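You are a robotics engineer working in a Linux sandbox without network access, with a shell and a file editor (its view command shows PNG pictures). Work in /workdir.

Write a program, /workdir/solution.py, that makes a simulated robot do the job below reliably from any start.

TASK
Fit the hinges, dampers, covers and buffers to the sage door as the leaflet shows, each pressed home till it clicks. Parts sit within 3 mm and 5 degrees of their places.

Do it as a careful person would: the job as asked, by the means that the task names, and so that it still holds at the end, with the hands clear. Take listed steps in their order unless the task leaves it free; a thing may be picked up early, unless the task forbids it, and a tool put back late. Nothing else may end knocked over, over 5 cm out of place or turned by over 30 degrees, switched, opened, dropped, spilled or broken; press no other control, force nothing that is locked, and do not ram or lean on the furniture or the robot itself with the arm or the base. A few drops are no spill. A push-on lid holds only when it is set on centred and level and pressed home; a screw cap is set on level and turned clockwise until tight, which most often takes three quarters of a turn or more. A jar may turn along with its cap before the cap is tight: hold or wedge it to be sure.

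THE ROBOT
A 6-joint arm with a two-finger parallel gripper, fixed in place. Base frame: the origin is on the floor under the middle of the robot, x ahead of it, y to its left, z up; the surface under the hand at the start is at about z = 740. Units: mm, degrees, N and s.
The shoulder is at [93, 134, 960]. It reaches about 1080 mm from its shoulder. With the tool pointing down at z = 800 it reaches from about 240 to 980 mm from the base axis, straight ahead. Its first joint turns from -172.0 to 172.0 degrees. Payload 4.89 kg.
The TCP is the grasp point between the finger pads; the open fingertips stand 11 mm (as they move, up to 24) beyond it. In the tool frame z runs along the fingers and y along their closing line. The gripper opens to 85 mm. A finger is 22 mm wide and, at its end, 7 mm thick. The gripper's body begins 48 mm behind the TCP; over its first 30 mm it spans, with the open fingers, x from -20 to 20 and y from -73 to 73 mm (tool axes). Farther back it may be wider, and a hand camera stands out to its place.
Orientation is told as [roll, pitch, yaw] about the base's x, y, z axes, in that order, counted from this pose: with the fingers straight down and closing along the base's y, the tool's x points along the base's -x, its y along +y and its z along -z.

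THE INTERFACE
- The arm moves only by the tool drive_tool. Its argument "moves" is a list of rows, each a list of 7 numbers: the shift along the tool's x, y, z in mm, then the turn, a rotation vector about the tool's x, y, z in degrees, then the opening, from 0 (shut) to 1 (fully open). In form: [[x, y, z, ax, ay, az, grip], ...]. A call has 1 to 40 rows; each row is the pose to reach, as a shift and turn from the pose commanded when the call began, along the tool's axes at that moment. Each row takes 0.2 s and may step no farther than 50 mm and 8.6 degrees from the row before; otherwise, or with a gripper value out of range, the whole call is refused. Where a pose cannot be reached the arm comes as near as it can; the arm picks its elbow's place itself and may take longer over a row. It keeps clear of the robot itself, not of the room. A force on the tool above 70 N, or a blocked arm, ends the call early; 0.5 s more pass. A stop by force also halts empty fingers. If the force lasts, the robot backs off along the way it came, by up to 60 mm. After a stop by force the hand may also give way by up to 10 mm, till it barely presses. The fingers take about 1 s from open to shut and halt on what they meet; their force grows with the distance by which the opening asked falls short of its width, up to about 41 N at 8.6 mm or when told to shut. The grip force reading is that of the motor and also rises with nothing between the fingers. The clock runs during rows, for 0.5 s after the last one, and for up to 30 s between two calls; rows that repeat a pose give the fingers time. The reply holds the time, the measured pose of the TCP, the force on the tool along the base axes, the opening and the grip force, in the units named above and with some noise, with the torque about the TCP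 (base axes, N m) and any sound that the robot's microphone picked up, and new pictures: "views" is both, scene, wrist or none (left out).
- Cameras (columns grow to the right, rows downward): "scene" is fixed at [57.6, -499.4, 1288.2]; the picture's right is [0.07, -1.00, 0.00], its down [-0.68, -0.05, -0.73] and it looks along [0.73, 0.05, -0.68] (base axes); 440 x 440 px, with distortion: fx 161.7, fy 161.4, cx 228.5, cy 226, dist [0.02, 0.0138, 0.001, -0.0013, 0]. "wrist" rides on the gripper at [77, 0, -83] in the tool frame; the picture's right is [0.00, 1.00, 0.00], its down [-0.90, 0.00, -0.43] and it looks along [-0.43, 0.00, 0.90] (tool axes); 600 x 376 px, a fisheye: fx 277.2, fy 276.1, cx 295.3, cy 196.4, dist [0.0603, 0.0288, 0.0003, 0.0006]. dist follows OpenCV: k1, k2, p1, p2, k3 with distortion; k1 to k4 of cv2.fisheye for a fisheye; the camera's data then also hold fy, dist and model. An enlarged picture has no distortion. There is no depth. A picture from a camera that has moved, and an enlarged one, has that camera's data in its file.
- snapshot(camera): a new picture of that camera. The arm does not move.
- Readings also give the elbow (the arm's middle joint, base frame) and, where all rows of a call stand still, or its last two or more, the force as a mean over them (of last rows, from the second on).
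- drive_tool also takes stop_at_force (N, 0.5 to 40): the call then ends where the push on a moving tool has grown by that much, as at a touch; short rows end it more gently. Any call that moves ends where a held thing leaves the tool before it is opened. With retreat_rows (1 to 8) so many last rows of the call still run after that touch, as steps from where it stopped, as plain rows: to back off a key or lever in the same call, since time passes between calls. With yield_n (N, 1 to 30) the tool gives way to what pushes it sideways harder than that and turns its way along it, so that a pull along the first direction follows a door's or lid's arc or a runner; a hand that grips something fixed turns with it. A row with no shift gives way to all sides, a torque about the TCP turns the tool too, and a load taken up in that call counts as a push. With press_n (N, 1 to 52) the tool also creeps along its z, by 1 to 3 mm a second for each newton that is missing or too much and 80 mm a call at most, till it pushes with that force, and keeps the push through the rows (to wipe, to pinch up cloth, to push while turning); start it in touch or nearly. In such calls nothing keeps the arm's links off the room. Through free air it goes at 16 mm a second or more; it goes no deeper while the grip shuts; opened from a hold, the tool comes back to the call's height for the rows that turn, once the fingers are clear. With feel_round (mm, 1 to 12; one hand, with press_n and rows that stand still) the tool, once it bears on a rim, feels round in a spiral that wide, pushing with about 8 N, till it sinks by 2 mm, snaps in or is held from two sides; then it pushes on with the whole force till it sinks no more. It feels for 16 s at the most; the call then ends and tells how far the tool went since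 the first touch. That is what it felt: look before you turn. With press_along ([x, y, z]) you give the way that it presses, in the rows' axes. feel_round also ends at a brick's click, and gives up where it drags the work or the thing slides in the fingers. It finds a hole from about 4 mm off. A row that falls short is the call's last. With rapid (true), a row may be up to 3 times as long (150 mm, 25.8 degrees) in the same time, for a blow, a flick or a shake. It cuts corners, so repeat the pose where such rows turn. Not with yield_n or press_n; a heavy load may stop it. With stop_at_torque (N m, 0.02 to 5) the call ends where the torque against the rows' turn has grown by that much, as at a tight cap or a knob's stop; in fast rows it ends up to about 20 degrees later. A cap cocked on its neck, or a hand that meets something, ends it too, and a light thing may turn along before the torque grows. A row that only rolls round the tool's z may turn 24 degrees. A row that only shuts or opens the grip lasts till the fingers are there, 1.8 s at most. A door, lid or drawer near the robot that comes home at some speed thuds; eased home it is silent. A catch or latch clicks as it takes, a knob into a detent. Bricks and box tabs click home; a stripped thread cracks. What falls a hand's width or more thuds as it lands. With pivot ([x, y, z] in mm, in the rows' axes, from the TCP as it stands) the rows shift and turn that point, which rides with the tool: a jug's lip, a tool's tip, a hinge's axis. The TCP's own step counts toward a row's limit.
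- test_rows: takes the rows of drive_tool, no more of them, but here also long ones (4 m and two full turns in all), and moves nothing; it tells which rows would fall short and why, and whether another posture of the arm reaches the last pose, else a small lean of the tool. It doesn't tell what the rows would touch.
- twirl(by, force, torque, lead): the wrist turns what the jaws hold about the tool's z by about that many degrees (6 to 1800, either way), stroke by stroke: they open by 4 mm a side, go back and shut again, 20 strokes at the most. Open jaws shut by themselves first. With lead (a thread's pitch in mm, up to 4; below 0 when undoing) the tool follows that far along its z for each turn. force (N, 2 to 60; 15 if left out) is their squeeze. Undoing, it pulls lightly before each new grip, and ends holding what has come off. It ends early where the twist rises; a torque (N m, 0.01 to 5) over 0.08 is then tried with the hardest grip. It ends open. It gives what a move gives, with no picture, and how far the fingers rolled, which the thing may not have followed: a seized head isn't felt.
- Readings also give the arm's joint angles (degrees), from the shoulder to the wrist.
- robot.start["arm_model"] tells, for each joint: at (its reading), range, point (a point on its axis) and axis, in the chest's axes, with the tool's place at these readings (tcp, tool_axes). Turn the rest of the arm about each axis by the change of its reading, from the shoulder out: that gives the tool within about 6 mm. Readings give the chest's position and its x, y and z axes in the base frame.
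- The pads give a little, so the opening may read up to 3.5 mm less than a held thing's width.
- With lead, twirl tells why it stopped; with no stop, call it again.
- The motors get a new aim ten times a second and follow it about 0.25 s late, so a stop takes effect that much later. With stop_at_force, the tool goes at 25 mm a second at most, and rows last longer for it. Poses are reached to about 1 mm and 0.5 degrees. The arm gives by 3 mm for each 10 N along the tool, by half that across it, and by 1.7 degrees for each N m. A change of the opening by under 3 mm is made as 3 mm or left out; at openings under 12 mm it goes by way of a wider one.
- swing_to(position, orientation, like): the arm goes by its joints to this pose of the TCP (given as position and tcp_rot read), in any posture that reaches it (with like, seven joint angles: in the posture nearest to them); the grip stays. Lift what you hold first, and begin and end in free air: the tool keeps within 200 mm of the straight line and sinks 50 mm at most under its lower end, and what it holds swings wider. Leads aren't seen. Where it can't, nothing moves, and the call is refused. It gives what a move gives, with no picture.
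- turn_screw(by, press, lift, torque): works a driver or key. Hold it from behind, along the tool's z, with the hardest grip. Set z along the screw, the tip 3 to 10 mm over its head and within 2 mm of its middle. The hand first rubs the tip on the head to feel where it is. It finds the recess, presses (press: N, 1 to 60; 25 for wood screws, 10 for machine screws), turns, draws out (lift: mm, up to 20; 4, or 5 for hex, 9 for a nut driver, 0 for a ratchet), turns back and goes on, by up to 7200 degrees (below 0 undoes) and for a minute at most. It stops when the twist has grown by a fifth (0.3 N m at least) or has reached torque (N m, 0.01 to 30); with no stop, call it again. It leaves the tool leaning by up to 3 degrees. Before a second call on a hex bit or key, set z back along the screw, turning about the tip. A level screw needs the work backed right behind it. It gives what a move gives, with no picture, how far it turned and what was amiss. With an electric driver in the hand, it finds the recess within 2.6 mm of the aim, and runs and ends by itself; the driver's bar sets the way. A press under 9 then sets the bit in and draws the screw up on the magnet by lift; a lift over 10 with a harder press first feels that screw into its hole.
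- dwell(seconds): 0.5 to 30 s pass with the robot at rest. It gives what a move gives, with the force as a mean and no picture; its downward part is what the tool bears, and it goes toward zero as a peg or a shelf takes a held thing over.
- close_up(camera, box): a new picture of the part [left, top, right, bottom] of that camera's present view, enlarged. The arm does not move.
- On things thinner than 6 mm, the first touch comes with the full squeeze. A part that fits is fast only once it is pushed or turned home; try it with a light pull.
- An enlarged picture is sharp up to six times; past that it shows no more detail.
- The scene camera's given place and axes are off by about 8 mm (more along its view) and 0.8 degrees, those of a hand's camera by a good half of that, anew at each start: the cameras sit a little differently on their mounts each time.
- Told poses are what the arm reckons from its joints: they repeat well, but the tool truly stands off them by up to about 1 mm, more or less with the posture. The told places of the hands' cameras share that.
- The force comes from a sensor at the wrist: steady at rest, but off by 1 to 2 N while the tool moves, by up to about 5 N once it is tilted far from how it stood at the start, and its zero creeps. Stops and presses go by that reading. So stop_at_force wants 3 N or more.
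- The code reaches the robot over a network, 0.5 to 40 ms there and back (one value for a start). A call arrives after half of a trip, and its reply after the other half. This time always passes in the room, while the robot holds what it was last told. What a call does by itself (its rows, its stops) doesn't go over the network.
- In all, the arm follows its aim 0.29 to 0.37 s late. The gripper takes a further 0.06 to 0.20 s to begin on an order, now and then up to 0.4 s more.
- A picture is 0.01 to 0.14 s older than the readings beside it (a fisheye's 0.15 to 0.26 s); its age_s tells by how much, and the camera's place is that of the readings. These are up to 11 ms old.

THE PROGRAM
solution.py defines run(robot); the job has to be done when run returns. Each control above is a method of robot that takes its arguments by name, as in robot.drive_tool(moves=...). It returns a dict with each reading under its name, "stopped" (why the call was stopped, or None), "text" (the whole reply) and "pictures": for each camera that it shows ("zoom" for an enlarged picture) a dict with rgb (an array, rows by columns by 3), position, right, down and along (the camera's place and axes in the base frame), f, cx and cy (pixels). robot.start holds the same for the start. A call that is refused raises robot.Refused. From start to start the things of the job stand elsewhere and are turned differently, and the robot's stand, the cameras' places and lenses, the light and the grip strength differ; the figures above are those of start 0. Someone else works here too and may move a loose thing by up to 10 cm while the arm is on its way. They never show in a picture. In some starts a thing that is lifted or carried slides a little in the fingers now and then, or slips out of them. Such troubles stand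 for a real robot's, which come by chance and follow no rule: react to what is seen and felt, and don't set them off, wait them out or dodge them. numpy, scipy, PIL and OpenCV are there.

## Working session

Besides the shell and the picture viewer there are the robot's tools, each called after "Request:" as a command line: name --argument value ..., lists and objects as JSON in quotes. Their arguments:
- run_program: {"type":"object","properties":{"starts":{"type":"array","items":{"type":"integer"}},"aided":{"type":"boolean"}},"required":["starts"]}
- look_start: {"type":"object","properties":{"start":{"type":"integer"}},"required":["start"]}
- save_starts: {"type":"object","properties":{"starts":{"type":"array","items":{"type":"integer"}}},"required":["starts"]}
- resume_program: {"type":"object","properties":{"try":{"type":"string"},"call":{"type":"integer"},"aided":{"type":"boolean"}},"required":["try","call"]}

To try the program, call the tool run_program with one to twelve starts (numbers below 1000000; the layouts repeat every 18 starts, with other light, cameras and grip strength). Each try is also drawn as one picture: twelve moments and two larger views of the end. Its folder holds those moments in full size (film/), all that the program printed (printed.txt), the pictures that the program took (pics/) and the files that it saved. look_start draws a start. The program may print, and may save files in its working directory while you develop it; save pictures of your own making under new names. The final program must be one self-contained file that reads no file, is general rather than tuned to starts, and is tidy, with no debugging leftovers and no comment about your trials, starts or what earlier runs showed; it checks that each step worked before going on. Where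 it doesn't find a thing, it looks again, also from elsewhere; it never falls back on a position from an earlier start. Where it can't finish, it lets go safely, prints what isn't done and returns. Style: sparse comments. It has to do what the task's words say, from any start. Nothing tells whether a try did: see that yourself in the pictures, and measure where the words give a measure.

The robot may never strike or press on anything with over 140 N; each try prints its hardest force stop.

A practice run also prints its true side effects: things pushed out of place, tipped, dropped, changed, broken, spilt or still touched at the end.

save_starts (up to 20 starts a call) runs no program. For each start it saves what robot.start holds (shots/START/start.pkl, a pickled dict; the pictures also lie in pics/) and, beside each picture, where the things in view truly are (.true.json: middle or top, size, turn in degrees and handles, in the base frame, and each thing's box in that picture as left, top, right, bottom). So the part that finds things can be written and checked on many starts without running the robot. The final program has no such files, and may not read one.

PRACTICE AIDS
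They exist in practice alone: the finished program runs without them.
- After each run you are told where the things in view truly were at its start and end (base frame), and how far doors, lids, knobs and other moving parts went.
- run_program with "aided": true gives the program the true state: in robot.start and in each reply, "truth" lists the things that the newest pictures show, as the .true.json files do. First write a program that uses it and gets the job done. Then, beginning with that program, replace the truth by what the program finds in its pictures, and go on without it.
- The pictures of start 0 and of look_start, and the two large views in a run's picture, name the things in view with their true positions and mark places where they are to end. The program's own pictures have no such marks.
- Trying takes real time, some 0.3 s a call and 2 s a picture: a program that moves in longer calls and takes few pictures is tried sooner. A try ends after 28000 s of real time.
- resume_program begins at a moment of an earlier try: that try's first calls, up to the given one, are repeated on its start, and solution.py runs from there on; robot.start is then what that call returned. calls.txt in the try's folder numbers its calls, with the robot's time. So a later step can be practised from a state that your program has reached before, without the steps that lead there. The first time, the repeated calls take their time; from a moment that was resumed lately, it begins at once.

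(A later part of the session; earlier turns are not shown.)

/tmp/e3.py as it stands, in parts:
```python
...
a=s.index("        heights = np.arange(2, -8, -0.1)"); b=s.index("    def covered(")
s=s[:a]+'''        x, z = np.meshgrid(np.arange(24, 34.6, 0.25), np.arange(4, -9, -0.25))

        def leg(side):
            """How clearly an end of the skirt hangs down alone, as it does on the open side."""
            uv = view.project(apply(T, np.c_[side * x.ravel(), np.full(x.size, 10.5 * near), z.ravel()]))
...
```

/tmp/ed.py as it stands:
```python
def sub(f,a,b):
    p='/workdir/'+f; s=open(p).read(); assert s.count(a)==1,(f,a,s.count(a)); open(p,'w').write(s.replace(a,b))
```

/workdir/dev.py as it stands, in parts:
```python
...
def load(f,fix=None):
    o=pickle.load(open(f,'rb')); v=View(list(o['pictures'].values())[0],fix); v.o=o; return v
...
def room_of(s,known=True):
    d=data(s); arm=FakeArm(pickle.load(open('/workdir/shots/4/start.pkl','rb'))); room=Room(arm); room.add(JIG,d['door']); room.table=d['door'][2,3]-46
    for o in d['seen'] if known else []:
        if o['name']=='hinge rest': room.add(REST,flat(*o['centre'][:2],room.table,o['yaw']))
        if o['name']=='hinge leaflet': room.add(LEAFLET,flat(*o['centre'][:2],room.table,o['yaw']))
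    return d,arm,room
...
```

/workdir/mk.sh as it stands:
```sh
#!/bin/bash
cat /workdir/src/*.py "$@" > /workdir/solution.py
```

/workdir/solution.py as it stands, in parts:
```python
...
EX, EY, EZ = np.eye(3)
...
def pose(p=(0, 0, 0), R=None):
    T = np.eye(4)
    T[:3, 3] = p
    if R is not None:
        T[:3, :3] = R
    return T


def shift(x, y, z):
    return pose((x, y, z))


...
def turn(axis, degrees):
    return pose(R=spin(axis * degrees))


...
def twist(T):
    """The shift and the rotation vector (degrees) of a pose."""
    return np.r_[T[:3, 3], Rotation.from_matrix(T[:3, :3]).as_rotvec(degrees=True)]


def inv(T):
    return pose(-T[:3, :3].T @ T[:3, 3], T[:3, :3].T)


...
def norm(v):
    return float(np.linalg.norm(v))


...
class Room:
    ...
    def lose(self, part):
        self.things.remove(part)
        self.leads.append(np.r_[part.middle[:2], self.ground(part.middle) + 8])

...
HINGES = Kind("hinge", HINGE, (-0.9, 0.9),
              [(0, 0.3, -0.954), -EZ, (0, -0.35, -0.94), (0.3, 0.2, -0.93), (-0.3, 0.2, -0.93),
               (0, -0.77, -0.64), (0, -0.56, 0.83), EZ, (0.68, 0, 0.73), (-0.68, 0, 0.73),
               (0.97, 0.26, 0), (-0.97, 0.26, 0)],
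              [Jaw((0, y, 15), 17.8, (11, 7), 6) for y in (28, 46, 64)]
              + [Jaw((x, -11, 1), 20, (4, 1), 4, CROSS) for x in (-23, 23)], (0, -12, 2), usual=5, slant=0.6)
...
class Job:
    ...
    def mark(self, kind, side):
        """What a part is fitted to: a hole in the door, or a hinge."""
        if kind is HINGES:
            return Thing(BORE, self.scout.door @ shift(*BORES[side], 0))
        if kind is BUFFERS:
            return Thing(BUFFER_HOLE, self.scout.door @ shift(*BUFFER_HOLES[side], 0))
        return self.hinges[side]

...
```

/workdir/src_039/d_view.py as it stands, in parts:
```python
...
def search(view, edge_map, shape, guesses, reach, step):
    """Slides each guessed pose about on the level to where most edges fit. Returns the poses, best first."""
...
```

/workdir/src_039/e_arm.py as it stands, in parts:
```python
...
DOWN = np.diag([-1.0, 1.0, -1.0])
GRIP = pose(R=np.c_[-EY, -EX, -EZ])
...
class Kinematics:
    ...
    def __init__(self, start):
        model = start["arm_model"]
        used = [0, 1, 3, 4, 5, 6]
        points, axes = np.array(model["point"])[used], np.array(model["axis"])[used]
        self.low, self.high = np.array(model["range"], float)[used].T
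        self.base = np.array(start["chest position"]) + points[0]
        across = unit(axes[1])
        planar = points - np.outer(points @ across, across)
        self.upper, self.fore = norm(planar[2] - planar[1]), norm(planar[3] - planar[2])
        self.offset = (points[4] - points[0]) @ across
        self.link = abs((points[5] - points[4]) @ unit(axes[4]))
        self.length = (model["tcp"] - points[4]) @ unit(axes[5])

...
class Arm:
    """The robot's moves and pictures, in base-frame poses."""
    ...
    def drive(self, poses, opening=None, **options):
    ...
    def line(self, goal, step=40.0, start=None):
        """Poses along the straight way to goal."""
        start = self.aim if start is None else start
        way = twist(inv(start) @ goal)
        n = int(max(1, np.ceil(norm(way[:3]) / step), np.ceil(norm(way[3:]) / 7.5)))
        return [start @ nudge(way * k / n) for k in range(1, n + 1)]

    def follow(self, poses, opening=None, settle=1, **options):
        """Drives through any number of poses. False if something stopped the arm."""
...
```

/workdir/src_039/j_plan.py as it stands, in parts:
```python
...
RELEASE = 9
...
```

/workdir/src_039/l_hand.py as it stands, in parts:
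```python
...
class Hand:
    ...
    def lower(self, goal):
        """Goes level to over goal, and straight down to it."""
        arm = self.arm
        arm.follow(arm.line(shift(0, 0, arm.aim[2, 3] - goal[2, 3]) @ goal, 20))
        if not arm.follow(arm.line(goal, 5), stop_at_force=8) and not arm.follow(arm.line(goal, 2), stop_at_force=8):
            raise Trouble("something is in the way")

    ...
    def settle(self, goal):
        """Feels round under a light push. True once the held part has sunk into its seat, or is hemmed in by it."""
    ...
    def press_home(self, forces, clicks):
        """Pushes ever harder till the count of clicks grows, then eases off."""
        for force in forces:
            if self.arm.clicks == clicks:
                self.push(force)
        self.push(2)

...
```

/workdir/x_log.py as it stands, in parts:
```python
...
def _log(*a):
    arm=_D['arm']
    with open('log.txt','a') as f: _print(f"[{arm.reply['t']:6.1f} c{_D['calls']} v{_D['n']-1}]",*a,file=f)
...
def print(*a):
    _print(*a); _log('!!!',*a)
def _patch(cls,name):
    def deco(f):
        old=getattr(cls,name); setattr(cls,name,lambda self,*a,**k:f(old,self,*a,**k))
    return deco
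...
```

```bash
cd /workdir && cp solution.py final_039.py && cat > x_probe.py <<'E'


def run(robot):
    arm = Arm(robot)
    print([t for t in robot.start.get("truth", []) if "buffer" in str(t) or "door" in str(t)])
    R = (turn(EZ, 0) @ GRIP)[:3, :3]
    best = min((0, 90, 180, 270), key=lambda a: norm(twist(inv(pose(R=arm.tool[:3, :3])) @ turn(EZ, a) @ GRIP)))
    R = (turn(EZ, best) @ GRIP)[:3, :3]
    for x, y in ((600, 251), (599, -49)):
        arm.follow(arm.line(pose((x, y, 900), R), 20), 0)
        arm.follow(arm.line(pose((x, y, 830), R), 10), 0)
        arm.follow(arm.line(pose((x, y, 800), R), 2), stop_at_force=4)
        print("touch", arm.tool[:3, 3], arm.reply["force"])
        for f in (20, 35):
            arm.drive([arm.aim] * 5, press_n=f)
            print(f, arm.tool[:3, 3], arm.reply["force"], "clicks", arm.clicks)
        arm.drive([arm.aim] * 5, press_n=2)
        arm.follow(arm.line(pose((x, y, 900), R), 10), 0)
E
./mk.sh x_probe.py; sed -n '/^class Arm/,$p' src/e_arm.py | head -110
```

```text
class Arm:
    """The robot's moves and pictures, in base-frame poses."""

    def __init__(self, robot):
        self.robot = robot
        self.kin = Kinematics(robot.start)
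        self.take(robot.start)
        self.aim, self.opening = self.tool, min(self.width, OPEN)
        self.lens = View(robot.start["pictures"]["wrist"])
        self.mount = inv(self.tool) @ self.lens.told
        self.fix = np.eye(4)
        self.clicks = 0

    def take(self, reply):
        self.reply = reply
        R = Rotation.from_euler("xyz", reply["tcp_rot"], degrees=True).as_matrix()
        self.tool = pose(reply["position"], R @ DOWN)
        self.joints = np.delete(np.array(reply["joint angles"], float), 2)
        self.side = 1 if self.joints[4] > 0 else -1
        self.width = reply["gripper_width"]
        self.force = np.array(reply.get("mean force", reply["force"]), float)
        self.stopped = reply["stopped"]

    @property
    def eye(self):
        """The hand camera's pose in the tool's frame."""
        return self.mount @ self.fix

    def drive(self, poses, opening=None, **options):
        if opening is not None:
            self.opening = float(np.clip(opening, 0, OPEN))
        back = inv(self.aim)
        rows = [[*map(float, twist(back @ T)), self.opening / OPEN] for T in poses]
        self.take(self.robot.drive_tool(moves=rows, **options))
        # rows count from the commanded pose, round which the measured one scatters a little
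        miss = twist(inv(poses[-1]) @ self.tool)
        if "press_n" in options and not self.stopped:
            self.aim = shift(0, 0, self.tool[2, 3] - poses[-1][2, 3]) @ poses[-1]
        else:
            self.aim = poses[-1] @ nudge(0.25 * miss) if not self.stopped and norm(miss) < 1.5 else self.tool
        self.clicks += any(word in self.reply["text"].partition("heard:")[2] for word in ("snap", "click"))
        return not self.stopped

    def line(self, goal, step=40.0, start=None):
        """Poses along the straight way to goal."""
        start = self.aim if start is None else start
        way = twist(inv(start) @ goal)
        n = int(max(1, np.ceil(norm(way[:3]) / step), np.ceil(norm(way[3:]) / 7.5)))
        return [start @ nudge(way * k / n) for k in range(1, n + 1)]

    def follow(self, poses, opening=None, settle=1, **options):
        """Drives through any number of poses. False if something stopped the arm."""
        poses = list(poses) + [poses[-1]] * settle
        while poses:
            n = 1
            while n < min(len(poses), 40) and norm(twist(inv(self.tool) @ poses[n])[3:]) < 150:
                n += 1
            if not self.drive(poses[:n], opening, **options):
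                return False
            poses = poses[n:]
        return True

    def picture(self, points, margin=10):
        """An enlarged picture of the hand camera that holds these points."""
        uv = self.lens.pixels(apply(inv(self.tool @ self.eye), points))
        low, high = uv.min(0) - margin, uv.max(0) + margin
        half = np.minimum(np.maximum((high - low) / 2, 48), (self.lens.size - 2) / 2)
        middle = np.clip((low + high) / 2, half, self.lens.size - half)
        reply = self.robot.close_up(camera="wrist", box=[int(v) for v in np.r_[middle - half, middle + half]])
        view = View(reply["pictures"]["zoom"], self.fix)
        view.tool = view.told @ inv(self.mount)
        view.hand = (finger_shape(self.width), inv(self.eye))
        return view
```

Request:
resume_program --try "039_start510" --call 291 --aided true

```text
start 510: the program crashed; ended at 566 s after 0 calls; force stops 0; side effects: none; picture: runs/040_start510/film.png
truly, at the start (base frame, mm): press-in hinge middle [818.0, 446.0, 765.0], turned 114.0 degrees; press-in hinge middle [784.0, 600.0, 753.0], turned -79.0 degrees; cup cover middle [646.0, -176.0, 744.0], turned 139.0 degrees; cup cover middle [779.0, -183.0, 744.0], turned -134.0 degrees; hinge damper middle [516.0, 33.0, 750.0], turned 126.0 degrees; hinge damper middle [736.0, -253.0, 750.0], turned 112.0 degrees; arm cover middle [554.0, -299.0, 745.0], turned 58.0 degrees; arm cover middle [796.0, -260.0, 745.0], turned -160.0 degrees; door buffer middle [623.0, 357.0, 746.0], turned 105.0 degrees; door buffer middle [524.0, 218.0, 746.0], turned 164.0 degrees
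truly, at the end (base frame, mm): press-in hinge middle [801.0, -10.0, 793.0], turned -90.0 degrees; press-in hinge middle [801.0, 210.0, 793.0], turned -90.0 degrees; cup cover middle [760.0, 210.0, 790.0], turned -90.0 degrees; cup cover middle [760.0, -10.0, 790.0], turned -91.0 degrees; hinge damper middle [797.0, -10.0, 811.0], turned -90.0 degrees; hinge damper middle [797.0, 210.0, 811.0], turned -91.0 degrees; arm cover middle [833.0, -10.0, 806.0], turned -91.0 degrees; arm cover middle [833.0, 210.0, 806.0], turned -90.0 degrees; door buffer middle [599.0, -49.0, 787.0], turned -46.0 degrees; door buffer middle [600.0, 251.0, 788.0], turned 46.0 degrees; bored sage door middle [685.0, 100.0, 776.0], turned -90.0 degrees
Traceback (most recent call last):
  File "solution.py", line 1865, in run
    arm = Arm(robot)
  File "solution.py", line 556, in __init__
    self.lens = View(robot.start["pictures"]["wrist"])
                     ~~~~~~~~~~~~~~~~~~~~~~~^^^^^^^^^
KeyError: 'wrist'
```

```bash
cd /workdir && sed -i 's/^    arm = Arm(robot)$/    shot = robot.snapshot(camera="wrist")\n    base = dict(robot.start)\n    base.update(shot)\n    base.setdefault("arm_model", MODEL)\n    robot.start = base\n    arm = Arm(robot)/' x_probe.py && python3 - <<'E'
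import pickle
m=pickle.load(open('/workdir/shots/4/start.pkl','rb'))['arm_model']
open('/workdir/x_probe.py','a').write('\nMODEL='+repr(m)+'\n')
E
./mk.sh x_probe.py; tail -28 solution.py | cut -c1-200; sed -n '/^class Kinematics/,/def solve/p' src/e_arm.py | head -30
```

```text
        arm.follow(arm.line(shift(0, 0, 60) @ arm.tool))
    undone = ", ".join(f"{SIDES[side]} {kind.name}" for kind, side in todo)
    print(f"not fitted: {undone}" if undone else "all parts are fitted")


def run(robot):
    shot = robot.snapshot(camera="wrist")
    base = dict(robot.start)
    base.update(shot)
    base.setdefault("arm_model", MODEL)
    robot.start = base
    arm = Arm(robot)
    print([t for t in robot.start.get("truth", []) if "buffer" in str(t) or "door" in str(t)])
    R = (turn(EZ, 0) @ GRIP)[:3, :3]
    best = min((0, 90, 180, 270), key=lambda a: norm(twist(inv(pose(R=arm.tool[:3, :3])) @ turn(EZ, a) @ GRIP)))
    R = (turn(EZ, best) @ GRIP)[:3, :3]
    for x, y in ((600, 251), (599, -49)):
        arm.follow(arm.line(pose((x, y, 900), R), 20), 0)
        arm.follow(arm.line(pose((x, y, 830), R), 10), 0)
        arm.follow(arm.line(pose((x, y, 800), R), 2), stop_at_force=4)
        print("touch", arm.tool[:3, 3], arm.reply["force"])
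        for f in (20, 35):
            arm.drive([arm.aim] * 5, press_n=f)
            print(f, arm.tool[:3, 3], arm.reply["force"], "clicks", arm.clicks)
        arm.drive([arm.aim] * 5, press_n=2)
        arm.follow(arm.line(pose((x, y, 900), R), 10), 0)

MODEL={'at': [-24.52, 8.71, 0.0, 99.85, 108.58, 90.0, -24.53], 'range': [[-170.0, 170.0], [-95.0, 112.0], [0.0, 0.0], [2.0, 164.0], [-66.0, 273.0], [-170.0, 170.0], [-175.0, 175.0]], 'point': [[60.0, 
class Kinematics:
    """Joint angles and tool poses of the arm, with its elbow up."""

    def __init__(self, start):
        model = start["arm_model"]
        used = [0, 1, 3, 4, 5, 6]
        points, axes = np.array(model["point"])[used], np.array(model["axis"])[used]
        self.low, self.high = np.array(model["range"], float)[used].T
        self.base = np.array(start["chest position"]) + points[0]
        across = unit(axes[1])
        planar = points - np.outer(points @ across, across)
        self.upper, self.fore = norm(planar[2] - planar[1]), norm(planar[3] - planar[2])
        self.offset = (points[4] - points[0]) @ across
        self.link = abs((points[5] - points[4]) @ unit(axes[4]))
        self.length = (model["tcp"] - points[4]) @ unit(axes[5])

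    def forward(self, q):
        """The tool's pose, and balls round the wrist and the forearm."""
        a = np.radians(q)
        out = np.array([np.cos(a[0]), np.sin(a[0]), 0])
        across = np.array([-out[1], out[0], 0])
        elbow = self.base + self.upper * (np.sin(a[1]) * out + np.cos(a[1]) * EZ)
        wrist = elbow + self.fore * (np.sin(a[1] + a[2]) * out + np.cos(a[1] + a[2]) * EZ)
        c, s = np.cos(a[3] - a[1] - a[2]), np.sin(a[3] - a[1] - a[2])
        link = c * out + s * EZ
        z = np.sin(a[4]) * (s * out - c * EZ) + np.cos(a[4]) * across
        x = -np.cos(a[5]) * link - np.sin(a[5]) * np.cross(z, link)
        corner = wrist + self.offset * across
        hub = corner + self.link * link
        balls = np.c_[[hub - 15 * z, corner - 15 * link, wrist, 0.7 * wrist + 0.3 * elbow], [52, 52, 58, 45]]
```

Request:
resume_program --try "039_start510" --call 291 --aided true

```text
start 510: the program ran to its end; ended at 598 s after 15 calls; force stops 0; side effects: none; picture: runs/041_start510/film.png
truly, at the start (base frame, mm): press-in hinge middle [818.0, 446.0, 765.0], turned 114.0 degrees; press-in hinge middle [784.0, 600.0, 753.0], turned -79.0 degrees; cup cover middle [646.0, -176.0, 744.0], turned 139.0 degrees; cup cover middle [779.0, -183.0, 744.0], turned -134.0 degrees; hinge damper middle [516.0, 33.0, 750.0], turned 126.0 degrees; hinge damper middle [736.0, -253.0, 750.0], turned 112.0 degrees; arm cover middle [554.0, -299.0, 745.0], turned 58.0 degrees; arm cover middle [796.0, -260.0, 745.0], turned -160.0 degrees; door buffer middle [623.0, 357.0, 746.0], turned 105.0 degrees; door buffer middle [524.0, 218.0, 746.0], turned 164.0 degrees
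truly, at the end (base frame, mm): press-in hinge middle [802.0, 210.0, 793.0], turned -90.0 degrees; cup cover middle [761.0, 210.0, 790.0], turned -90.0 degrees; cup cover middle [760.0, -10.0, 790.0], turned -91.0 degrees; hinge damper middle [797.0, -10.0, 811.0], turned -90.0 degrees; hinge damper middle [798.0, 210.0, 811.0], turned -91.0 degrees; arm cover middle [834.0, 210.0, 806.0], turned -90.0 degrees; door buffer middle [600.0, -49.0, 787.0], turned -46.0 degrees; door buffer middle [601.0, 251.0, 787.0], turned 46.0 degrees; bored sage door middle [685.0, 100.0, 776.0], turned -90.0 degrees
[{'name': 'door buffer', 'centre': [599.0, -49.0, 787.0], 'size': [12.0, 12.0, 16.0], 'yaw': -46.0, 'tilt': 0, 'foot_top_z': [779.0, 795.0]}, {'name': 'door buffer', 'centre': [600.0, 251.0, 788.0], 'size': [12.0, 12.0, 16.0], 'yaw': 46.0, 'tilt': 0, 'foot_top_z': [780.0, 796.0]}, {'name': 'bored sage door', 'centre': [685.0, 100.0, 776.0], 'size': [360.0, 220.0, 19.0], 'yaw': -90.0, 'tilt': 0, 'foot_top_z': [767.0, 786.0]}]
touch [600.2 251.2 820.1] [-0.3, -0.4, 1.2]
20 [600.5 251.  818.6] [-4.6, -1.6, 18.6] clicks 1
35 [600.4 251.  818.5] [-7.2, -3.6, 36.3] clicks 1
touch [600.  -49.1 819. ] [-0.3, -0.3, 0.7]
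20 [600.1 -49.3 818.9] [-1.8, 0.0, 19.6] clicks 1
35 [600.1 -49.3 818.7] [-4.9, 1.5, 34.1] clicks 1
```

```bash
cd /workdir && grep -n "close_up" runs/039_start510/calls.txt | tail -8; sed -n 228,262p runs/039_start510/calls.txt; ls runs/039_start510/pics | tail -12; grep -h "heard" runs/03[3-8]*/log.txt | sed 's/^\[[^]]*\] *//' | sort | uniq -c | sort -rn | head -20
```

```text
212:212 427.7 s close_up
221:221 443.4 s close_up
232:232 462.1 s close_up
242:242 481.0 s close_up
255:255 502.6 s close_up
263:263 516.8 s close_up
272:272 532.8 s close_up
279:279 546.8 s close_up
228 455.5 s drive_tool
229 456.9 s drive_tool
230 459.6 s drive_tool
231 462.0 s drive_tool
232 462.1 s close_up
233 463.2 s drive_tool
234 465.5 s drive_tool
235 467.3 s drive_tool
236 468.6 s drive_tool
237 470.2 s drive_tool
238 471.5 s drive_tool
239 476.0 s drive_tool
240 478.9 s drive_tool
241 481.0 s drive_tool
242 481.0 s close_up
243 482.7 s drive_tool
244 484.6 s drive_tool
245 486.9 s drive_tool
246 488.1 s drive_tool
247 490.0 s drive_tool
248 491.8 s drive_tool
249 493.1 s drive_tool
250 494.7 s drive_tool
251 496.4 s drive_tool
252 497.9 s drive_tool
253 499.1 s drive_tool
254 502.5 s drive_tool
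255 502.6 s close_up
256 503.7 s drive_tool
257 505.9 s drive_tool
258 507.7 s drive_tool
259 508.8 s drive_tool
260 510.4 s drive_tool
261 511.7 s drive_tool
262 516.8 s drive_tool
264_zoom.json
264_zoom.png
274_zoom.json
274_zoom.png
288_zoom.json
288_zoom.png
297_zoom.json
297_zoom.png
306_zoom.json
306_zoom.png
314_zoom.json
314_zoom.png
    552 heard  snap
      2 heard  thud
```

```bash
cd /workdir && ./mk.sh x_log.py
```

```text
(no output)
```

Request:
run_program --starts '[510]' --aided false

```text
start 510: the program ran to its end; ended at 569 s after 305 calls; force stops 0; side effects: none; picture: runs/042_start510/film.png
truly, at the start (base frame, mm): press-in hinge middle [818.0, 446.0, 765.0], turned 114.0 degrees; press-in hinge middle [784.0, 600.0, 753.0], turned -79.0 degrees; cup cover middle [646.0, -176.0, 744.0], turned 139.0 degrees; cup cover middle [779.0, -183.0, 744.0], turned -134.0 degrees; hinge damper middle [516.0, 33.0, 750.0], turned 126.0 degrees; hinge damper middle [736.0, -253.0, 750.0], turned 112.0 degrees; arm cover middle [554.0, -299.0, 745.0], turned 58.0 degrees; arm cover middle [796.0, -260.0, 745.0], turned -160.0 degrees; door buffer middle [623.0, 357.0, 746.0], turned 105.0 degrees; door buffer middle [524.0, 218.0, 746.0], turned 164.0 degrees
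truly, at the end (base frame, mm): press-in hinge middle [800.0, -9.0, 793.0], turned -90.0 degrees; press-in hinge middle [801.0, 211.0, 793.0], turned -90.0 degrees; cup cover middle [760.0, 211.0, 790.0], turned -90.0 degrees; cup cover middle [759.0, -9.0, 790.0], turned -90.0 degrees; hinge damper middle [796.0, -9.0, 811.0], turned -90.0 degrees; hinge damper middle [797.0, 211.0, 811.0], turned -91.0 degrees; arm cover middle [833.0, 211.0, 806.0], turned -90.0 degrees; arm cover middle [832.0, -9.0, 806.0], turned 90.0 degrees; door buffer middle [599.0, -49.0, 787.0], turned -46.0 degrees; door buffer middle [600.0, 251.0, 787.0], turned 52.0 degrees; bored sage door middle [684.0, 101.0, 776.0], turned -90.0 degrees
right hinge: the hinge isn't where it was
all parts are fitted
```

```bash
cd /workdir && cp final_039.py solution.py && python3 - <<'E'
import glob,cv2,numpy as np
fs=sorted(glob.glob('/workdir/runs/039_start510/pics/*zoom.png'))[-8:]
ims=[]
for f in fs:
    i=cv2.imread(f)[::-1,::-1]; s=400/max(i.shape[:2]); i=cv2.resize(i,None,fx=s,fy=s); o=np.zeros((400,400,3),np.uint8); o[:i.shape[0],:i.shape[1]]=i
    cv2.putText(o,f.split('/')[-1],(4,16),0,.5,(255,0,0),1); ims.append(o)
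cv2.imwrite('/workdir/view/q3.png',np.vstack([np.hstack(ims[:4]),np.hstack(ims[4:])]))
E
sed -n '/===== left buffer/,$p' runs/042_start510/log.txt | cut -c1-200; cat runs/039_start510/pics/314_zoom.json | head -c 600
```

```text
[ 493.1 c262 v53] ===== left buffer
[ 493.1 c262 v53] pick fit buffer [-117.2 -160.6  -39.8] cost 149 w 12.3 open 32 lean 10/80 [-20.25   0.    15.81]
[ 496.5 c264 v54]   fit BUFFER [-0.    0.29 -0.19  0.92 -0.   -0.  ] 1.0
[ 501.7 c267 v54]   touch 0.15 lat [0.18 0.3 ] True
[ 501.7 c267 v54]   fit BUFFER [-0.   -0.   -0.04  0.06 -0.   -0.  ] 1.0
[ 505.8 c270 v54]   picked True width 12.3 42.7 [-0.85  0.   -0.4   0.    0.4   0.  ]
[ 510.9 c272 v55]   in hand [ 0.35 -0.23  0.01  0.01  0.    0.08] 0.93 free [ 0.38 -0.23  0.02  0.01 -0.14  0.08] 0.93
[ 510.9 c272 v55]   took [ 0.35 -0.23  0.01  0.01  0.    0.08]
[ 510.9 c272 v55]   fit BUFFER_HOLE [ 1.89 -0.29  0.    0.   -0.    0.  ] 0.96
[ 510.9 c272 v55]   fit BUFFER_HOLE [ 0.1   0.11 -0.    0.    0.    0.  ] 1.0
[ 517.3 c276 v55]   touch 6.9 lat [-0.28  0.16] True
[ 519.2 c277 v55]   push 6 [-0.58 -0.94  3.  ] F [-0.8 -2.9 -0.6] w 12.3
[ 521.0 c278 v55]   push 6 [-0.68 -1.04  1.2 ] F [ 0.9 -3.7  7.4] w 12.3
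[ 522.3 c279 v55]   push 6 [-0.58 -0.94  1.2 ] F [-1.95 -3.13  6.31] w 12.3
[ 524.0 c280 v55]    heard  snap
[ 524.0 c280 v55]   push 16 [-0.68 -0.44  0.3 ] F [ 0.11 -2.86 12.98] w 12.3
[ 525.6 c281 v55]   push 2 [-0.58 -0.54  0.5 ] F [ 0.42 -4.45  4.37] w 12.3
[ 529.0 c283 v55] ===== right buffer
[ 529.0 c283 v55] pick fit buffer [-256.5  -62.1  -39.8] cost 157 w 12.3 open 32 lean 10/80 [-20.25   0.    15.81]
[ 533.4 c285 v56]   fit BUFFER [ 0.01  0.14  0.35 -0.42 -0.   -0.  ] 1.0
[ 541.3 c290 v56]   picked True width 12.0 42.6 [-0.18  0.   -0.05  0.   -0.2   0.  ]
[ 547.3 c292 v57]   in hand [ 0.06 -0.2   0.09  0.01 -0.04  0.05] 0.91 free [ 0.09 -0.2   0.08  0.01 -0.13  0.05] 0.91
[ 547.3 c292 v57]   took [ 0.06 -0.2   0.09  0.01 -0.04  0.05]
[ 547.3 c292 v57]   fit BUFFER_HOLE [-0.19 -0.49  0.    0.   -0.    0.  ] 1.0
[ 547.3 c292 v57]   fit BUFFER_HOLE [ 0.19 -0.1  -0.    0.   -0.    0.  ] 1.0
[ 553.4 c296 v57]   touch 7.32 lat [0.52 0.12] True
[ 555.3 c297 v57]   push 6 [-0.98 -0.29  4.72] F [-0.1 -3.   0.6] w 12.0
[ 557.1 c298 v57]   push 6 [-0.88 -0.59  1.82] F [ 0.  -5.1  6.4] w 12.0
[ 559.0 c299 v57]   push 6 [-0.78 -0.89  1.72] F [ 1.6 -4.3  6.7] w 12.0
[ 560.3 c300 v57]   push 6 [-0.68 -0.79  1.72] F [-0.93 -2.58  6.4 ] w 12.0
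[ 561.9 c301 v57]    heard  snap
[ 561.9 c301 v57]   push 16 [-0.48 -0.39  0.52] F [-0.03 -2.96 12.16] w 12.0
[ 563.6 c302 v57]   push 2 [-0.58 -0.39  0.72] F [-0.24 -4.53  4.6 ] w 12.0
[ 569.3 c305 v57] !!! all parts are fitted
{"position": [658.6, -121.8, 923.0], "right": [0.7689, 0.6393, -0.0006], "down": [0.3715, -0.4476, -0.8134], "along": [-0.5203, 0.6253, -0.5817], "f": 1589.3, "cx": 257.9, "cy": -153.6, "age_s": 0.219}
```

View /workdir/view/q3.png

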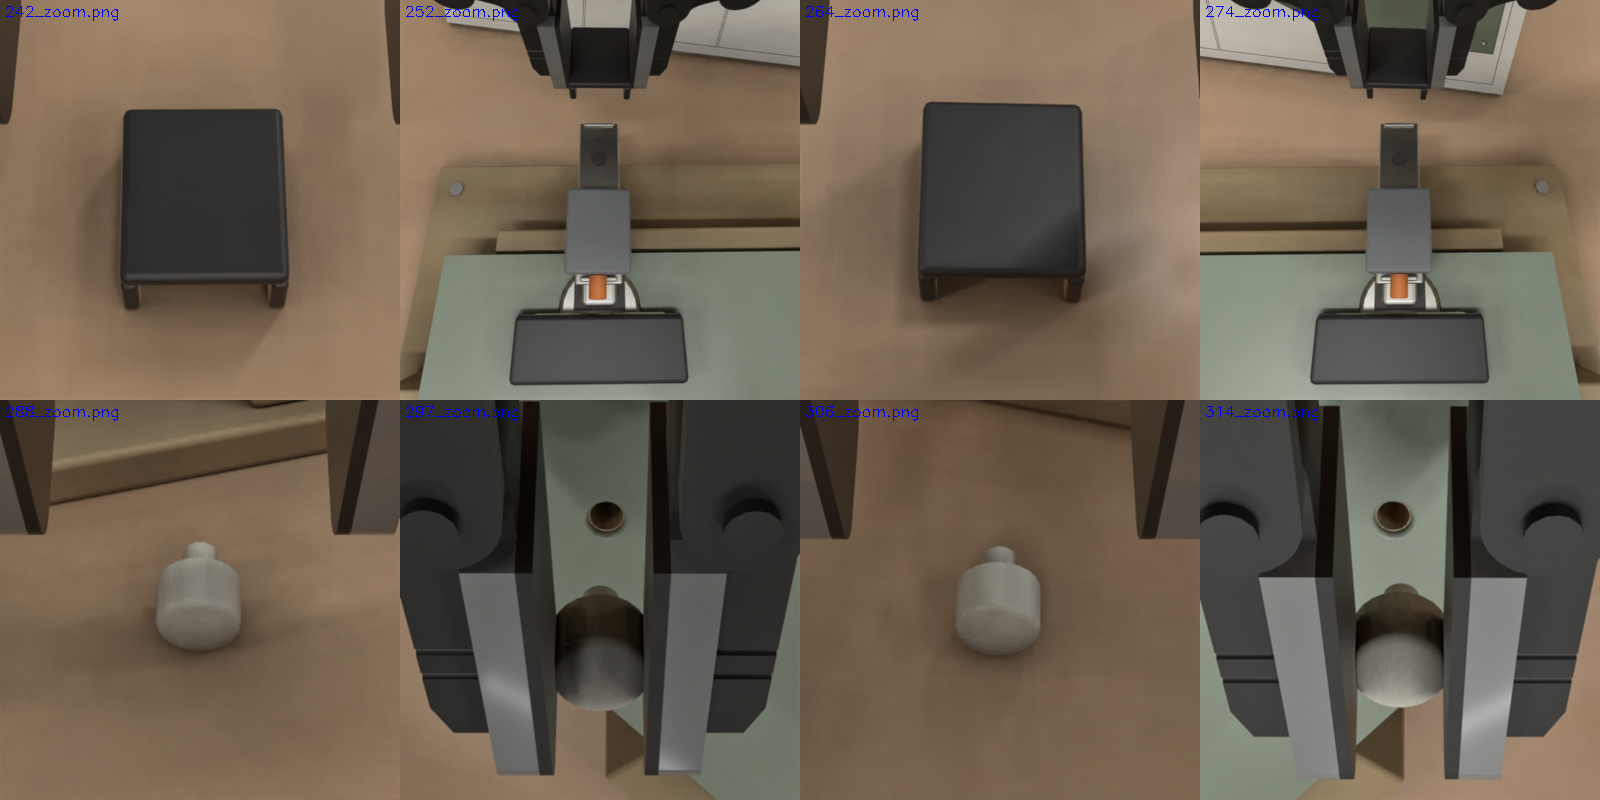

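```bash
cd /workdir && for f in runs/03[3-8]*/log.txt runs/042*/log.txt; do echo -n "$(grep -c 'heard  snap' $f) "; done; echo; grep -n "RELEASE" src/*.py | head -2; grep -h -A12 "===== .* buffer" runs/03[3-8]*/log.txt >/dev/null; python3 - <<'E'
import glob,re
import numpy as np
rows=[]
for f in sorted(glob.glob('/workdir/runs/03[3-8]*/log.txt')):
    kind=None; last=None
    for l in open(f):
        m=re.search(r'===== \w+ (.*)',l)
        if m: kind=m[1]
        m=re.search(r'push (\d+) \[([^\]]*)\] F \[([^\]]*)\]',l)
        if m:
            cur=(int(m[1]),np.array(m[2].split(),float),np.array(m[3].split(),float))
            if cur[0]==2 and last is not None: rows.append((kind,f.split('/')[-2],last[0],last[1][2],last[2][2],cur[1][2],cur[2][2],np.hypot(*cur[2][:2])))
            last=cur if cur[0]!=2 else None
for k in ('hinge','cup cover','damper','arm cover','buffer'):
    r=[x for x in rows if x[0]==k and x[2]>6]; a=np.array([x[2:] for x in r])
    print(k,len(r),'force',np.unique(a[:,0],return_counts=True))
    print('   rise on easing',np.percentile(a[:,3]-a[:,1],[0,10,50,90,100]).round(2),'Fz before',np.percentile(a[:,2],[0,10,50,90,100]).round(1),'Fz after',np.percentile(a[:,4],[0,10,50,90,100]).round(1),'lat',np.percentile(a[:,5],[50,90,100]).round(1))
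print(sorted([x for x in rows if x[0]=='buffer'],key=lambda x:x[3]-x[5])[:6])
E
cat > x_probe.py <<'E'


def run(robot):
    print(robot.start["text"])
    R = Rotation.from_euler("xyz", robot.start["tcp_rot"], degrees=True).as_matrix() @ DOWN
    up = R[2, :3]

    def tell(tag, r):
        shot = robot.snapshot(camera="wrist")
        print(tag, r["position"], r["force"], r["gripper_width"], "heard:", r["text"].partition("heard:")[2][:20],
              [(t["centre"], t["tilt"]) for t in shot["truth"] if "buffer" in t["name"]], shot["text"].partition("heard:")[2][:20])

    tell("start", robot.start)
    tell("ease", robot.drive_tool(moves=[[0, 0, 0, 0, 0, 0, 0]] * 5, press_n=2, press_along=[float(v) for v in -up]))
    g = (12.3 + RELEASE) / 85
    tell("open", robot.drive_tool(moves=[[0, 0, 0, 0, 0, 0, g]] * 2))
    tell("rise", robot.drive_tool(moves=[[*map(float, up * d), 0, 0, 0, g] for d in (20, 40, 40)]))
E
./mk.sh x_probe.py
```

```text
10 10 10 10 10 10 10 10 10 10 10 10 10 10 10 9 10 10 6 10 10 10 10 10 10 8 10 9 10 10 10 10 10 10 10 10 10 10 10 10 10 10 10 10 10 10 10 10 10 10 10 10 10 10 10 10 10 
src/j_plan.py:6:RELEASE = 9
src/j_plan.py:63:        widths, options, best = (jaw.width, jaw.width + RELEASE), [], None
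hinge 111 force (array([27.]), array([111]))
   rise on easing [0.3 0.3 0.4 0.4 0.6] Fz before [18.3 19.2 19.8 20.3 22.2] Fz after [5.7 6.2 6.6 7.  7.4] lat [1.5 2.1 2.7]
cup cover 115 force (array([16., 23., 27., 29., 45.]), array([14, 73,  9, 18,  1]))
   rise on easing [-0.1  0.   0.1  0.1  0.9] Fz before [12.4 13.5 21.  27.3 43.7] Fz after [ 3.7  4.5  5.7  6.8 12.4] lat [1.3 2.4 5.9]
damper 110 force (array([16., 23., 27.]), array([36, 67,  7]))
   rise on easing [-0.9  0.   0.1  0.1  0.3] Fz before [11.8 12.8 20.7 21.2 21.4] Fz after [3.8 4.2 5.6 6.4 7.5] lat [1.6 2.4 3.1]
arm cover 110 force (array([16., 23., 27.]), array([39, 60, 11]))
   rise on easing [0.1  0.2  0.3  0.41 0.9 ] Fz before [12.  12.6 20.7 21.3 21.6] Fz after [4.  4.5 5.9 7.1 7.8] lat [1.4 2.7 4.1]
buffer 139 force (array([16., 23., 27., 29., 45.]), array([82, 27,  1, 15, 14]))
   rise on easing [0.  0.1 0.2 0.7 1.6] Fz before [11.2 11.9 13.2 31.  43.5] Fz after [ 2.7  4.   5.   9.1 13.6] lat [2.4 5.5 9.1]
[('buffer', '035_start303', 29, np.float64(0.89), np.float64(27.27), np.float64(2.49), np.float64(8.44), np.float64(2.3597457490161946)), ('buffer', '035_start303', 45, np.float64(5.6), np.float64(42.67), np.float64(6.9), np.float64(13.59), np.float64(0.8736704184073076)), ('buffer', '034_start246', 23, np.float64(-0.67), np.float64(20.48), np.float64(0.53), np.float64(5.43), np.float64(4.511075259846592)), ('buffer', '035_start303', 45, np.float64(5.8), np.float64(43.42), np.float64(6.9), np.float64(12.44), np.float64(0.27658633371878666)), ('buffer', '035_start303', 45, np.float64(5.8), np.float64(43.47), np.float64(6.9), np.float64(12.33), np.float64(0.35341194094144585)), ('buffer', '035_start303', 45, np.float64(5.7), np.float64(43.2), np.float64(6.8), np.float64(12.37), np.float64(0.4045985664828782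))]
```

Request:
resume_program --try "039_start510" --call 267 --aided true

```text
start 510: the program ran to its end; ended at 528 s after 7 calls; force stops 0; side effects: none; picture: runs/043_start510/film.png
truly, at the start (base frame, mm): press-in hinge middle [818.0, 446.0, 765.0], turned 114.0 degrees; press-in hinge middle [784.0, 600.0, 753.0], turned -79.0 degrees; cup cover middle [646.0, -176.0, 744.0], turned 139.0 degrees; cup cover middle [779.0, -183.0, 744.0], turned -134.0 degrees; hinge damper middle [516.0, 33.0, 750.0], turned 126.0 degrees; hinge damper middle [736.0, -253.0, 750.0], turned 112.0 degrees; arm cover middle [554.0, -299.0, 745.0], turned 58.0 degrees; arm cover middle [796.0, -260.0, 745.0], turned -160.0 degrees; door buffer middle [623.0, 357.0, 746.0], turned 105.0 degrees; door buffer middle [524.0, 218.0, 746.0], turned 164.0 degrees
truly, at the end (base frame, mm): press-in hinge middle [802.0, -10.0, 793.0], turned -90.0 degrees; press-in hinge middle [802.0, 210.0, 793.0], turned -90.0 degrees; cup cover middle [761.0, 210.0, 790.0], turned -90.0 degrees; cup cover middle [761.0, -10.0, 790.0], turned -90.0 degrees; hinge damper middle [798.0, -10.0, 811.0], turned -90.0 degrees; hinge damper middle [798.0, 210.0, 811.0], turned -91.0 degrees; arm cover middle [834.0, -10.0, 806.0], turned -90.0 degrees; door buffer middle [600.0, 250.0, 788.0], turned 46.0 degrees; bored sage door middle [686.0, 100.0, 776.0], turned -90.0 degrees; hinge rest middle [731.0, 463.0, 756.0], turned -96.0 degrees; hinge leaflet middle [1032.0, 109.0, 873.0], turned -99.0 degrees
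t: 523.9
position: [612.7, 264.9, 800.5]
tcp_rot: [0.5, 80.7, 50.5]
force: [-0.5, -2.3, 13.1]
mean force: [-0.37, -2.14, 13.62]
torque: [-0.25, 0.25, 0.05]
gripper_width: 12.3
gripper_force: 42.5
joint angles: [23.2, 83.3, 0.0, 17.3, 21.0, 116.5, -4.8]
elbow: [445.1, 172.0, 1010.0]
joints allow a turn about the tool's z of: [180.0, -170.0]
chest position: [-0.3, -0.1, 960.0]
chest axes: [[1.0, 0.0, 0.0002], [0.0, 1.0, 0.0001], [-0.0002, -0.0001, 1.0]]
heard: snap
start [612.7, 264.9, 800.5] [-0.5, -2.3, 13.1] 12.3 heard:  snap [([600.0, 250.0, 788.0], 0)] 
ease [612.5, 264.7, 801.4] [-2.7, -3.0, 2.8] 12.3 heard:  pop [([600.0, 250.0, 788.0], 0)] 
open [612.5, 264.7, 800.7] [-3.8, -2.6, 1.2] 21.6 heard:  [([600.0, 250.0, 788.0], 0)] 
rise [612.8, 264.8, 840.1] [-3.1, -3.1, -1.4] 22.1 heard:  [([600.0, 250.0, 788.0], 0)]
```

```bash
cd /workdir && sed -i 's/^    tell("ease"/    tell("again", robot.drive_tool(moves=[[0, 0, 0, 0, 0, 0, 0]] * 5, press_n=16, press_along=[float(v) for v in -up]))\n    tell("ease"/; /^    print(robot.start\["text"\])/d' x_probe.py && ./mk.sh x_probe.py
```

```text
(no output)
```

Request:
resume_program --try "039_start510" --call 267 --aided true

```text
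start 510: the program ran to its end; ended at 530 s after 9 calls; force stops 0; side effects: none; picture: runs/044_start510/film.png
truly, at the start (base frame, mm): press-in hinge middle [818.0, 446.0, 765.0], turned 114.0 degrees; press-in hinge middle [784.0, 600.0, 753.0], turned -79.0 degrees; cup cover middle [646.0, -176.0, 744.0], turned 139.0 degrees; cup cover middle [779.0, -183.0, 744.0], turned -134.0 degrees; hinge damper middle [516.0, 33.0, 750.0], turned 126.0 degrees; hinge damper middle [736.0, -253.0, 750.0], turned 112.0 degrees; arm cover middle [554.0, -299.0, 745.0], turned 58.0 degrees; arm cover middle [796.0, -260.0, 745.0], turned -160.0 degrees; door buffer middle [623.0, 357.0, 746.0], turned 105.0 degrees; door buffer middle [524.0, 218.0, 746.0], turned 164.0 degrees
truly, at the end (base frame, mm): press-in hinge middle [802.0, -10.0, 793.0], turned -90.0 degrees; press-in hinge middle [802.0, 210.0, 793.0], turned -90.0 degrees; cup cover middle [761.0, 210.0, 790.0], turned -90.0 degrees; cup cover middle [761.0, -10.0, 790.0], turned -90.0 degrees; hinge damper middle [798.0, -10.0, 811.0], turned -90.0 degrees; hinge damper middle [798.0, 210.0, 811.0], turned -91.0 degrees; arm cover middle [834.0, -10.0, 806.0], turned -90.0 degrees; door buffer middle [600.0, 250.0, 788.0], turned 46.0 degrees; bored sage door middle [686.0, 100.0, 776.0], turned -90.0 degrees; hinge rest middle [731.0, 463.0, 756.0], turned -96.0 degrees; hinge leaflet middle [1032.0, 109.0, 873.0], turned -99.0 degrees
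start [612.7, 264.9, 800.5] [-0.5, -2.3, 13.1] 12.3 heard:  snap [([600.0, 250.0, 788.0], 0)] 
again [612.6, 264.8, 800.6] [-0.3, -2.4, 14.5] 12.3 heard:  pop [([600.0, 250.0, 788.0], 0)] 
ease [612.7, 264.5, 801.4] [-2.4, -3.2, 2.8] 12.3 heard:  [([600.0, 250.0, 788.0], 0)] 
open [612.3, 264.5, 800.7] [-3.6, -3.2, 0.4] 22.1 heard:  [([600.0, 250.0, 788.0], 0)] 
rise [612.6, 264.6, 840.8] [-3.2, -3.5, -1.6] 22.1 heard:  [([600.0, 250.0, 788.0], 0)]
```

```bash
cd /workdir && sed -i 's/press_n=16/press_n=23/' x_probe.py && ./mk.sh x_probe.py && grep -n "clicks" src/*.py x_log.py x_drop2.py
```

```text
src/e_arm.py:123:        self.clicks = 0
src/e_arm.py:152:        self.clicks += any(word in self.reply["text"].partition("heard:")[2] for word in ("snap", "click"))
src/l_hand.py:190:    def press_home(self, forces, clicks):
src/l_hand.py:191:        """Pushes ever harder till the count of clicks grows, then eases off."""
src/l_hand.py:193:            if self.arm.clicks == clicks:
src/l_hand.py:199:        arm, kind, clicks = self.arm, self.room.held.kind, self.arm.clicks
src/l_hand.py:205:            if arm.clicks == clicks and not self.settle(goal):
src/l_hand.py:212:        self.press_home(() if kind is HINGES else (16, 23, 29), clicks)
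src/l_hand.py:227:        home, clicks = mark.pose @ seat, arm.clicks
src/l_hand.py:230:        if arm.clicks == clicks:
src/l_hand.py:244:        arm, clicks = self.arm, self.arm.clicks
src/l_hand.py:255:            self.press_home((27, 35, 45), clicks)
src/l_hand.py:257:        if arm.clicks == clicks:
```

Request:
resume_program --try "039_start510" --call 267 --aided true

```text
start 510: the program ran to its end; ended at 530 s after 9 calls; force stops 0; side effects: none; picture: runs/045_start510/film.png
truly, at the start (base frame, mm): press-in hinge middle [818.0, 446.0, 765.0], turned 114.0 degrees; press-in hinge middle [784.0, 600.0, 753.0], turned -79.0 degrees; cup cover middle [646.0, -176.0, 744.0], turned 139.0 degrees; cup cover middle [779.0, -183.0, 744.0], turned -134.0 degrees; hinge damper middle [516.0, 33.0, 750.0], turned 126.0 degrees; hinge damper middle [736.0, -253.0, 750.0], turned 112.0 degrees; arm cover middle [554.0, -299.0, 745.0], turned 58.0 degrees; arm cover middle [796.0, -260.0, 745.0], turned -160.0 degrees; door buffer middle [623.0, 357.0, 746.0], turned 105.0 degrees; door buffer middle [524.0, 218.0, 746.0], turned 164.0 degrees
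truly, at the end (base frame, mm): press-in hinge middle [802.0, -10.0, 793.0], turned -90.0 degrees; press-in hinge middle [802.0, 210.0, 793.0], turned -90.0 degrees; cup cover middle [761.0, 210.0, 790.0], turned -90.0 degrees; cup cover middle [761.0, -10.0, 790.0], turned -90.0 degrees; hinge damper middle [798.0, -10.0, 811.0], turned -90.0 degrees; hinge damper middle [798.0, 210.0, 811.0], turned -91.0 degrees; arm cover middle [834.0, -10.0, 806.0], turned -90.0 degrees; door buffer middle [600.0, 250.0, 788.0], turned 46.0 degrees; bored sage door middle [686.0, 100.0, 776.0], turned -90.0 degrees; hinge rest middle [731.0, 463.0, 756.0], turned -96.0 degrees; hinge leaflet middle [1032.0, 109.0, 873.0], turned -99.0 degrees
start [612.7, 264.9, 800.5] [-0.5, -2.3, 13.1] 12.3 heard:  snap [([600.0, 250.0, 788.0], 0)] 
again [612.7, 264.9, 800.4] [0.3, -1.8, 22.1] 12.3 heard:  [([600.0, 250.0, 788.0], 0)] 
ease [612.6, 264.5, 801.3] [-2.2, -3.2, 3.0] 12.3 heard:  pop [([600.0, 250.0, 788.0], 0)] 
open [612.3, 264.8, 800.7] [-3.3, -2.8, 1.0] 22.1 heard:  [([600.0, 250.0, 788.0], 0)] 
rise [612.8, 264.7, 840.5] [-3.1, -3.6, -1.6] 22.1 heard:  [([600.0, 250.0, 788.0], 0)]
```

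```bash
cd /workdir && cat > x_probe.py <<'E'


def run(robot):
    R = Rotation.from_euler("xyz", robot.start["tcp_rot"], degrees=True).as_matrix() @ DOWN
    up = R[2, :3]

    def go(ds):
        r = robot.drive_tool(moves=[[*map(float, up * d), 0, 0, 0, 0] for d in ds])
        print(ds, r["position"], r["force"], repr(r["text"].partition("heard:")[2]))

    go([3, 3, 3, 3, -1, -1, -1, -1])
    go([3, 3, 3, 3, 0, 0, 0, 0, 4, 4, 4, 4])
    go([-4, -4, -4, -4, 0, 0, 0, 0])
    go([-4, -4, -4, -4, 0, 0, 0, 0, -4, -4, -4, -4])
E
./mk.sh x_probe.py
```

```text
(no output)
```

Request:
resume_program --try "039_start510" --call 267 --aided true

```text
start 510: the program ran to its end; ended at 535 s after 4 calls; force stops 0; side effects: sage cupboard door is still touched; door buffer is still touched; picture: runs/046_start510/film.png
truly, at the start (base frame, mm): press-in hinge middle [818.0, 446.0, 765.0], turned 114.0 degrees; press-in hinge middle [784.0, 600.0, 753.0], turned -79.0 degrees; cup cover middle [646.0, -176.0, 744.0], turned 139.0 degrees; cup cover middle [779.0, -183.0, 744.0], turned -134.0 degrees; hinge damper middle [516.0, 33.0, 750.0], turned 126.0 degrees; hinge damper middle [736.0, -253.0, 750.0], turned 112.0 degrees; arm cover middle [554.0, -299.0, 745.0], turned 58.0 degrees; arm cover middle [796.0, -260.0, 745.0], turned -160.0 degrees; door buffer middle [623.0, 357.0, 746.0], turned 105.0 degrees; door buffer middle [524.0, 218.0, 746.0], turned 164.0 degrees
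truly, at the end (base frame, mm): press-in hinge middle [802.0, -10.0, 792.0], turned -90.0 degrees; cup cover middle [761.0, 210.0, 790.0], turned -90.0 degrees; cup cover middle [761.0, -10.0, 790.0], turned -90.0 degrees; hinge damper middle [798.0, -10.0, 811.0], turned -90.0 degrees; arm cover middle [834.0, -10.0, 806.0], turned -90.0 degrees; door buffer middle [600.0, 250.0, 787.0], turned 46.0 degrees; bored sage door middle [686.0, 100.0, 776.0], turned -90.0 degrees; hinge rest middle [731.0, 463.0, 756.0], turned -96.0 degrees; hinge leaflet middle [1032.0, 109.0, 873.0], turned -99.0 degrees
[3, 3, 3, 3, -1, -1, -1, -1] [612.7, 264.9, 800.6] [0.1, -2.0, 16.8] ' pop'
[3, 3, 3, 3, 0, 0, 0, 0, 4, 4, 4, 4] [612.7, 264.7, 800.6] [-1.1, -2.7, 8.6] ''
[-4, -4, -4, -4, 0, 0, 0, 0] [612.7, 264.7, 800.6] [-1.0, -2.5, 8.7] ''
[-4, -4, -4, -4, 0, 0, 0, 0, -4, -4, -4, -4] [612.7, 264.8, 800.5] [0.3, -1.6, 16.4] ''
```

```bash
cd /workdir && cat > /tmp/e2.py <<'E'
exec(open('/tmp/ed.py').read())
sub('src/e_arm.py','        self.clicks = 0\n','        self.latched = False  # a catch was heard to take, and not to pop open again\n')
sub('src/e_arm.py','''        self.clicks += any(word in self.reply["text"].partition("heard:")[2] for word in ("snap", "click"))
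''','''        heard = self.reply["text"].partition("heard:")[2]
        self.latched = (self.latched or "snap" in heard or "click" in heard) and "pop" not in heard
''')
f='src/l_hand.py'
sub(f,'''    def press_home(self, forces, clicks):
        """Pushes ever harder till the count of clicks grows, then eases off."""
        for force in forces:
            if self.arm.clicks == clicks:
''','''    def press_home(self, forces):
        """Pushes ever harder till the part clicks, then eases off."""
        for force in forces:
            if not self.arm.latched:
''')
sub(f,'arm, kind, clicks = self.arm, self.room.held.kind, self.arm.clicks','arm, kind = self.arm, self.room.held.kind')
sub(f,'if arm.clicks == clicks and not self.settle(goal)','if not arm.latched and not self.settle(goal)')
sub(f,'(16, 23, 29), clicks)','(16, 23, 29))')
sub(f,'        home, clicks = mark.pose @ seat, arm.clicks\n','        home, arm.latched = mark.pose @ seat, False\n')
sub(f,'''        if arm.clicks == clicks:
            T, share''','''        if not arm.latched:
            T, share''')
sub(f,'        arm, clicks = self.arm, self.arm.clicks\n','        arm = self.arm\n')
sub(f,'(27, 35, 45), clicks)','(27, 35, 45))')
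sub(f,'''        if arm.clicks == clicks:
            self.room.lose(part)''','''        if not arm.latched:
            self.room.lose(part)''')
E
python3 /tmp/e2.py && grep -n "clicks\|latched" src/*.py && cat > x_pop.py <<'E'


# ---- dev: pull a clicked part back out of its catch
@_patch(Hand,'press_home')
def _(old,self,forces):
    old(self,forces)
    part=self.room.held
    if part and self.arm.latched and part.kind is not HINGES and not getattr(part,'pulled',False):
        part.pulled=True
        for k in range(8):
            self.arm.follow([shift(0,0,1)@self.arm.aim])
            if not self.arm.latched: break
        _log('  PULLED',k+1,self.arm.latched,self.arm.force)
E
./mk.sh x_log.py x_pop.py && python3 -c "import ast;ast.parse(open('/workdir/solution.py').read())"
```

```text
src/e_arm.py:123:        self.latched = False  # a catch was heard to take, and not to pop open again
src/e_arm.py:153:        self.latched = (self.latched or "snap" in heard or "click" in heard) and "pop" not in heard
src/l_hand.py:191:        """Pushes ever harder till the part clicks, then eases off."""
src/l_hand.py:193:            if not self.arm.latched:
src/l_hand.py:205:            if not arm.latched and not self.settle(goal):
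src/l_hand.py:227:        home, arm.latched = mark.pose @ seat, False
src/l_hand.py:230:        if not arm.latched:
src/l_hand.py:257:        if not arm.latched:
```

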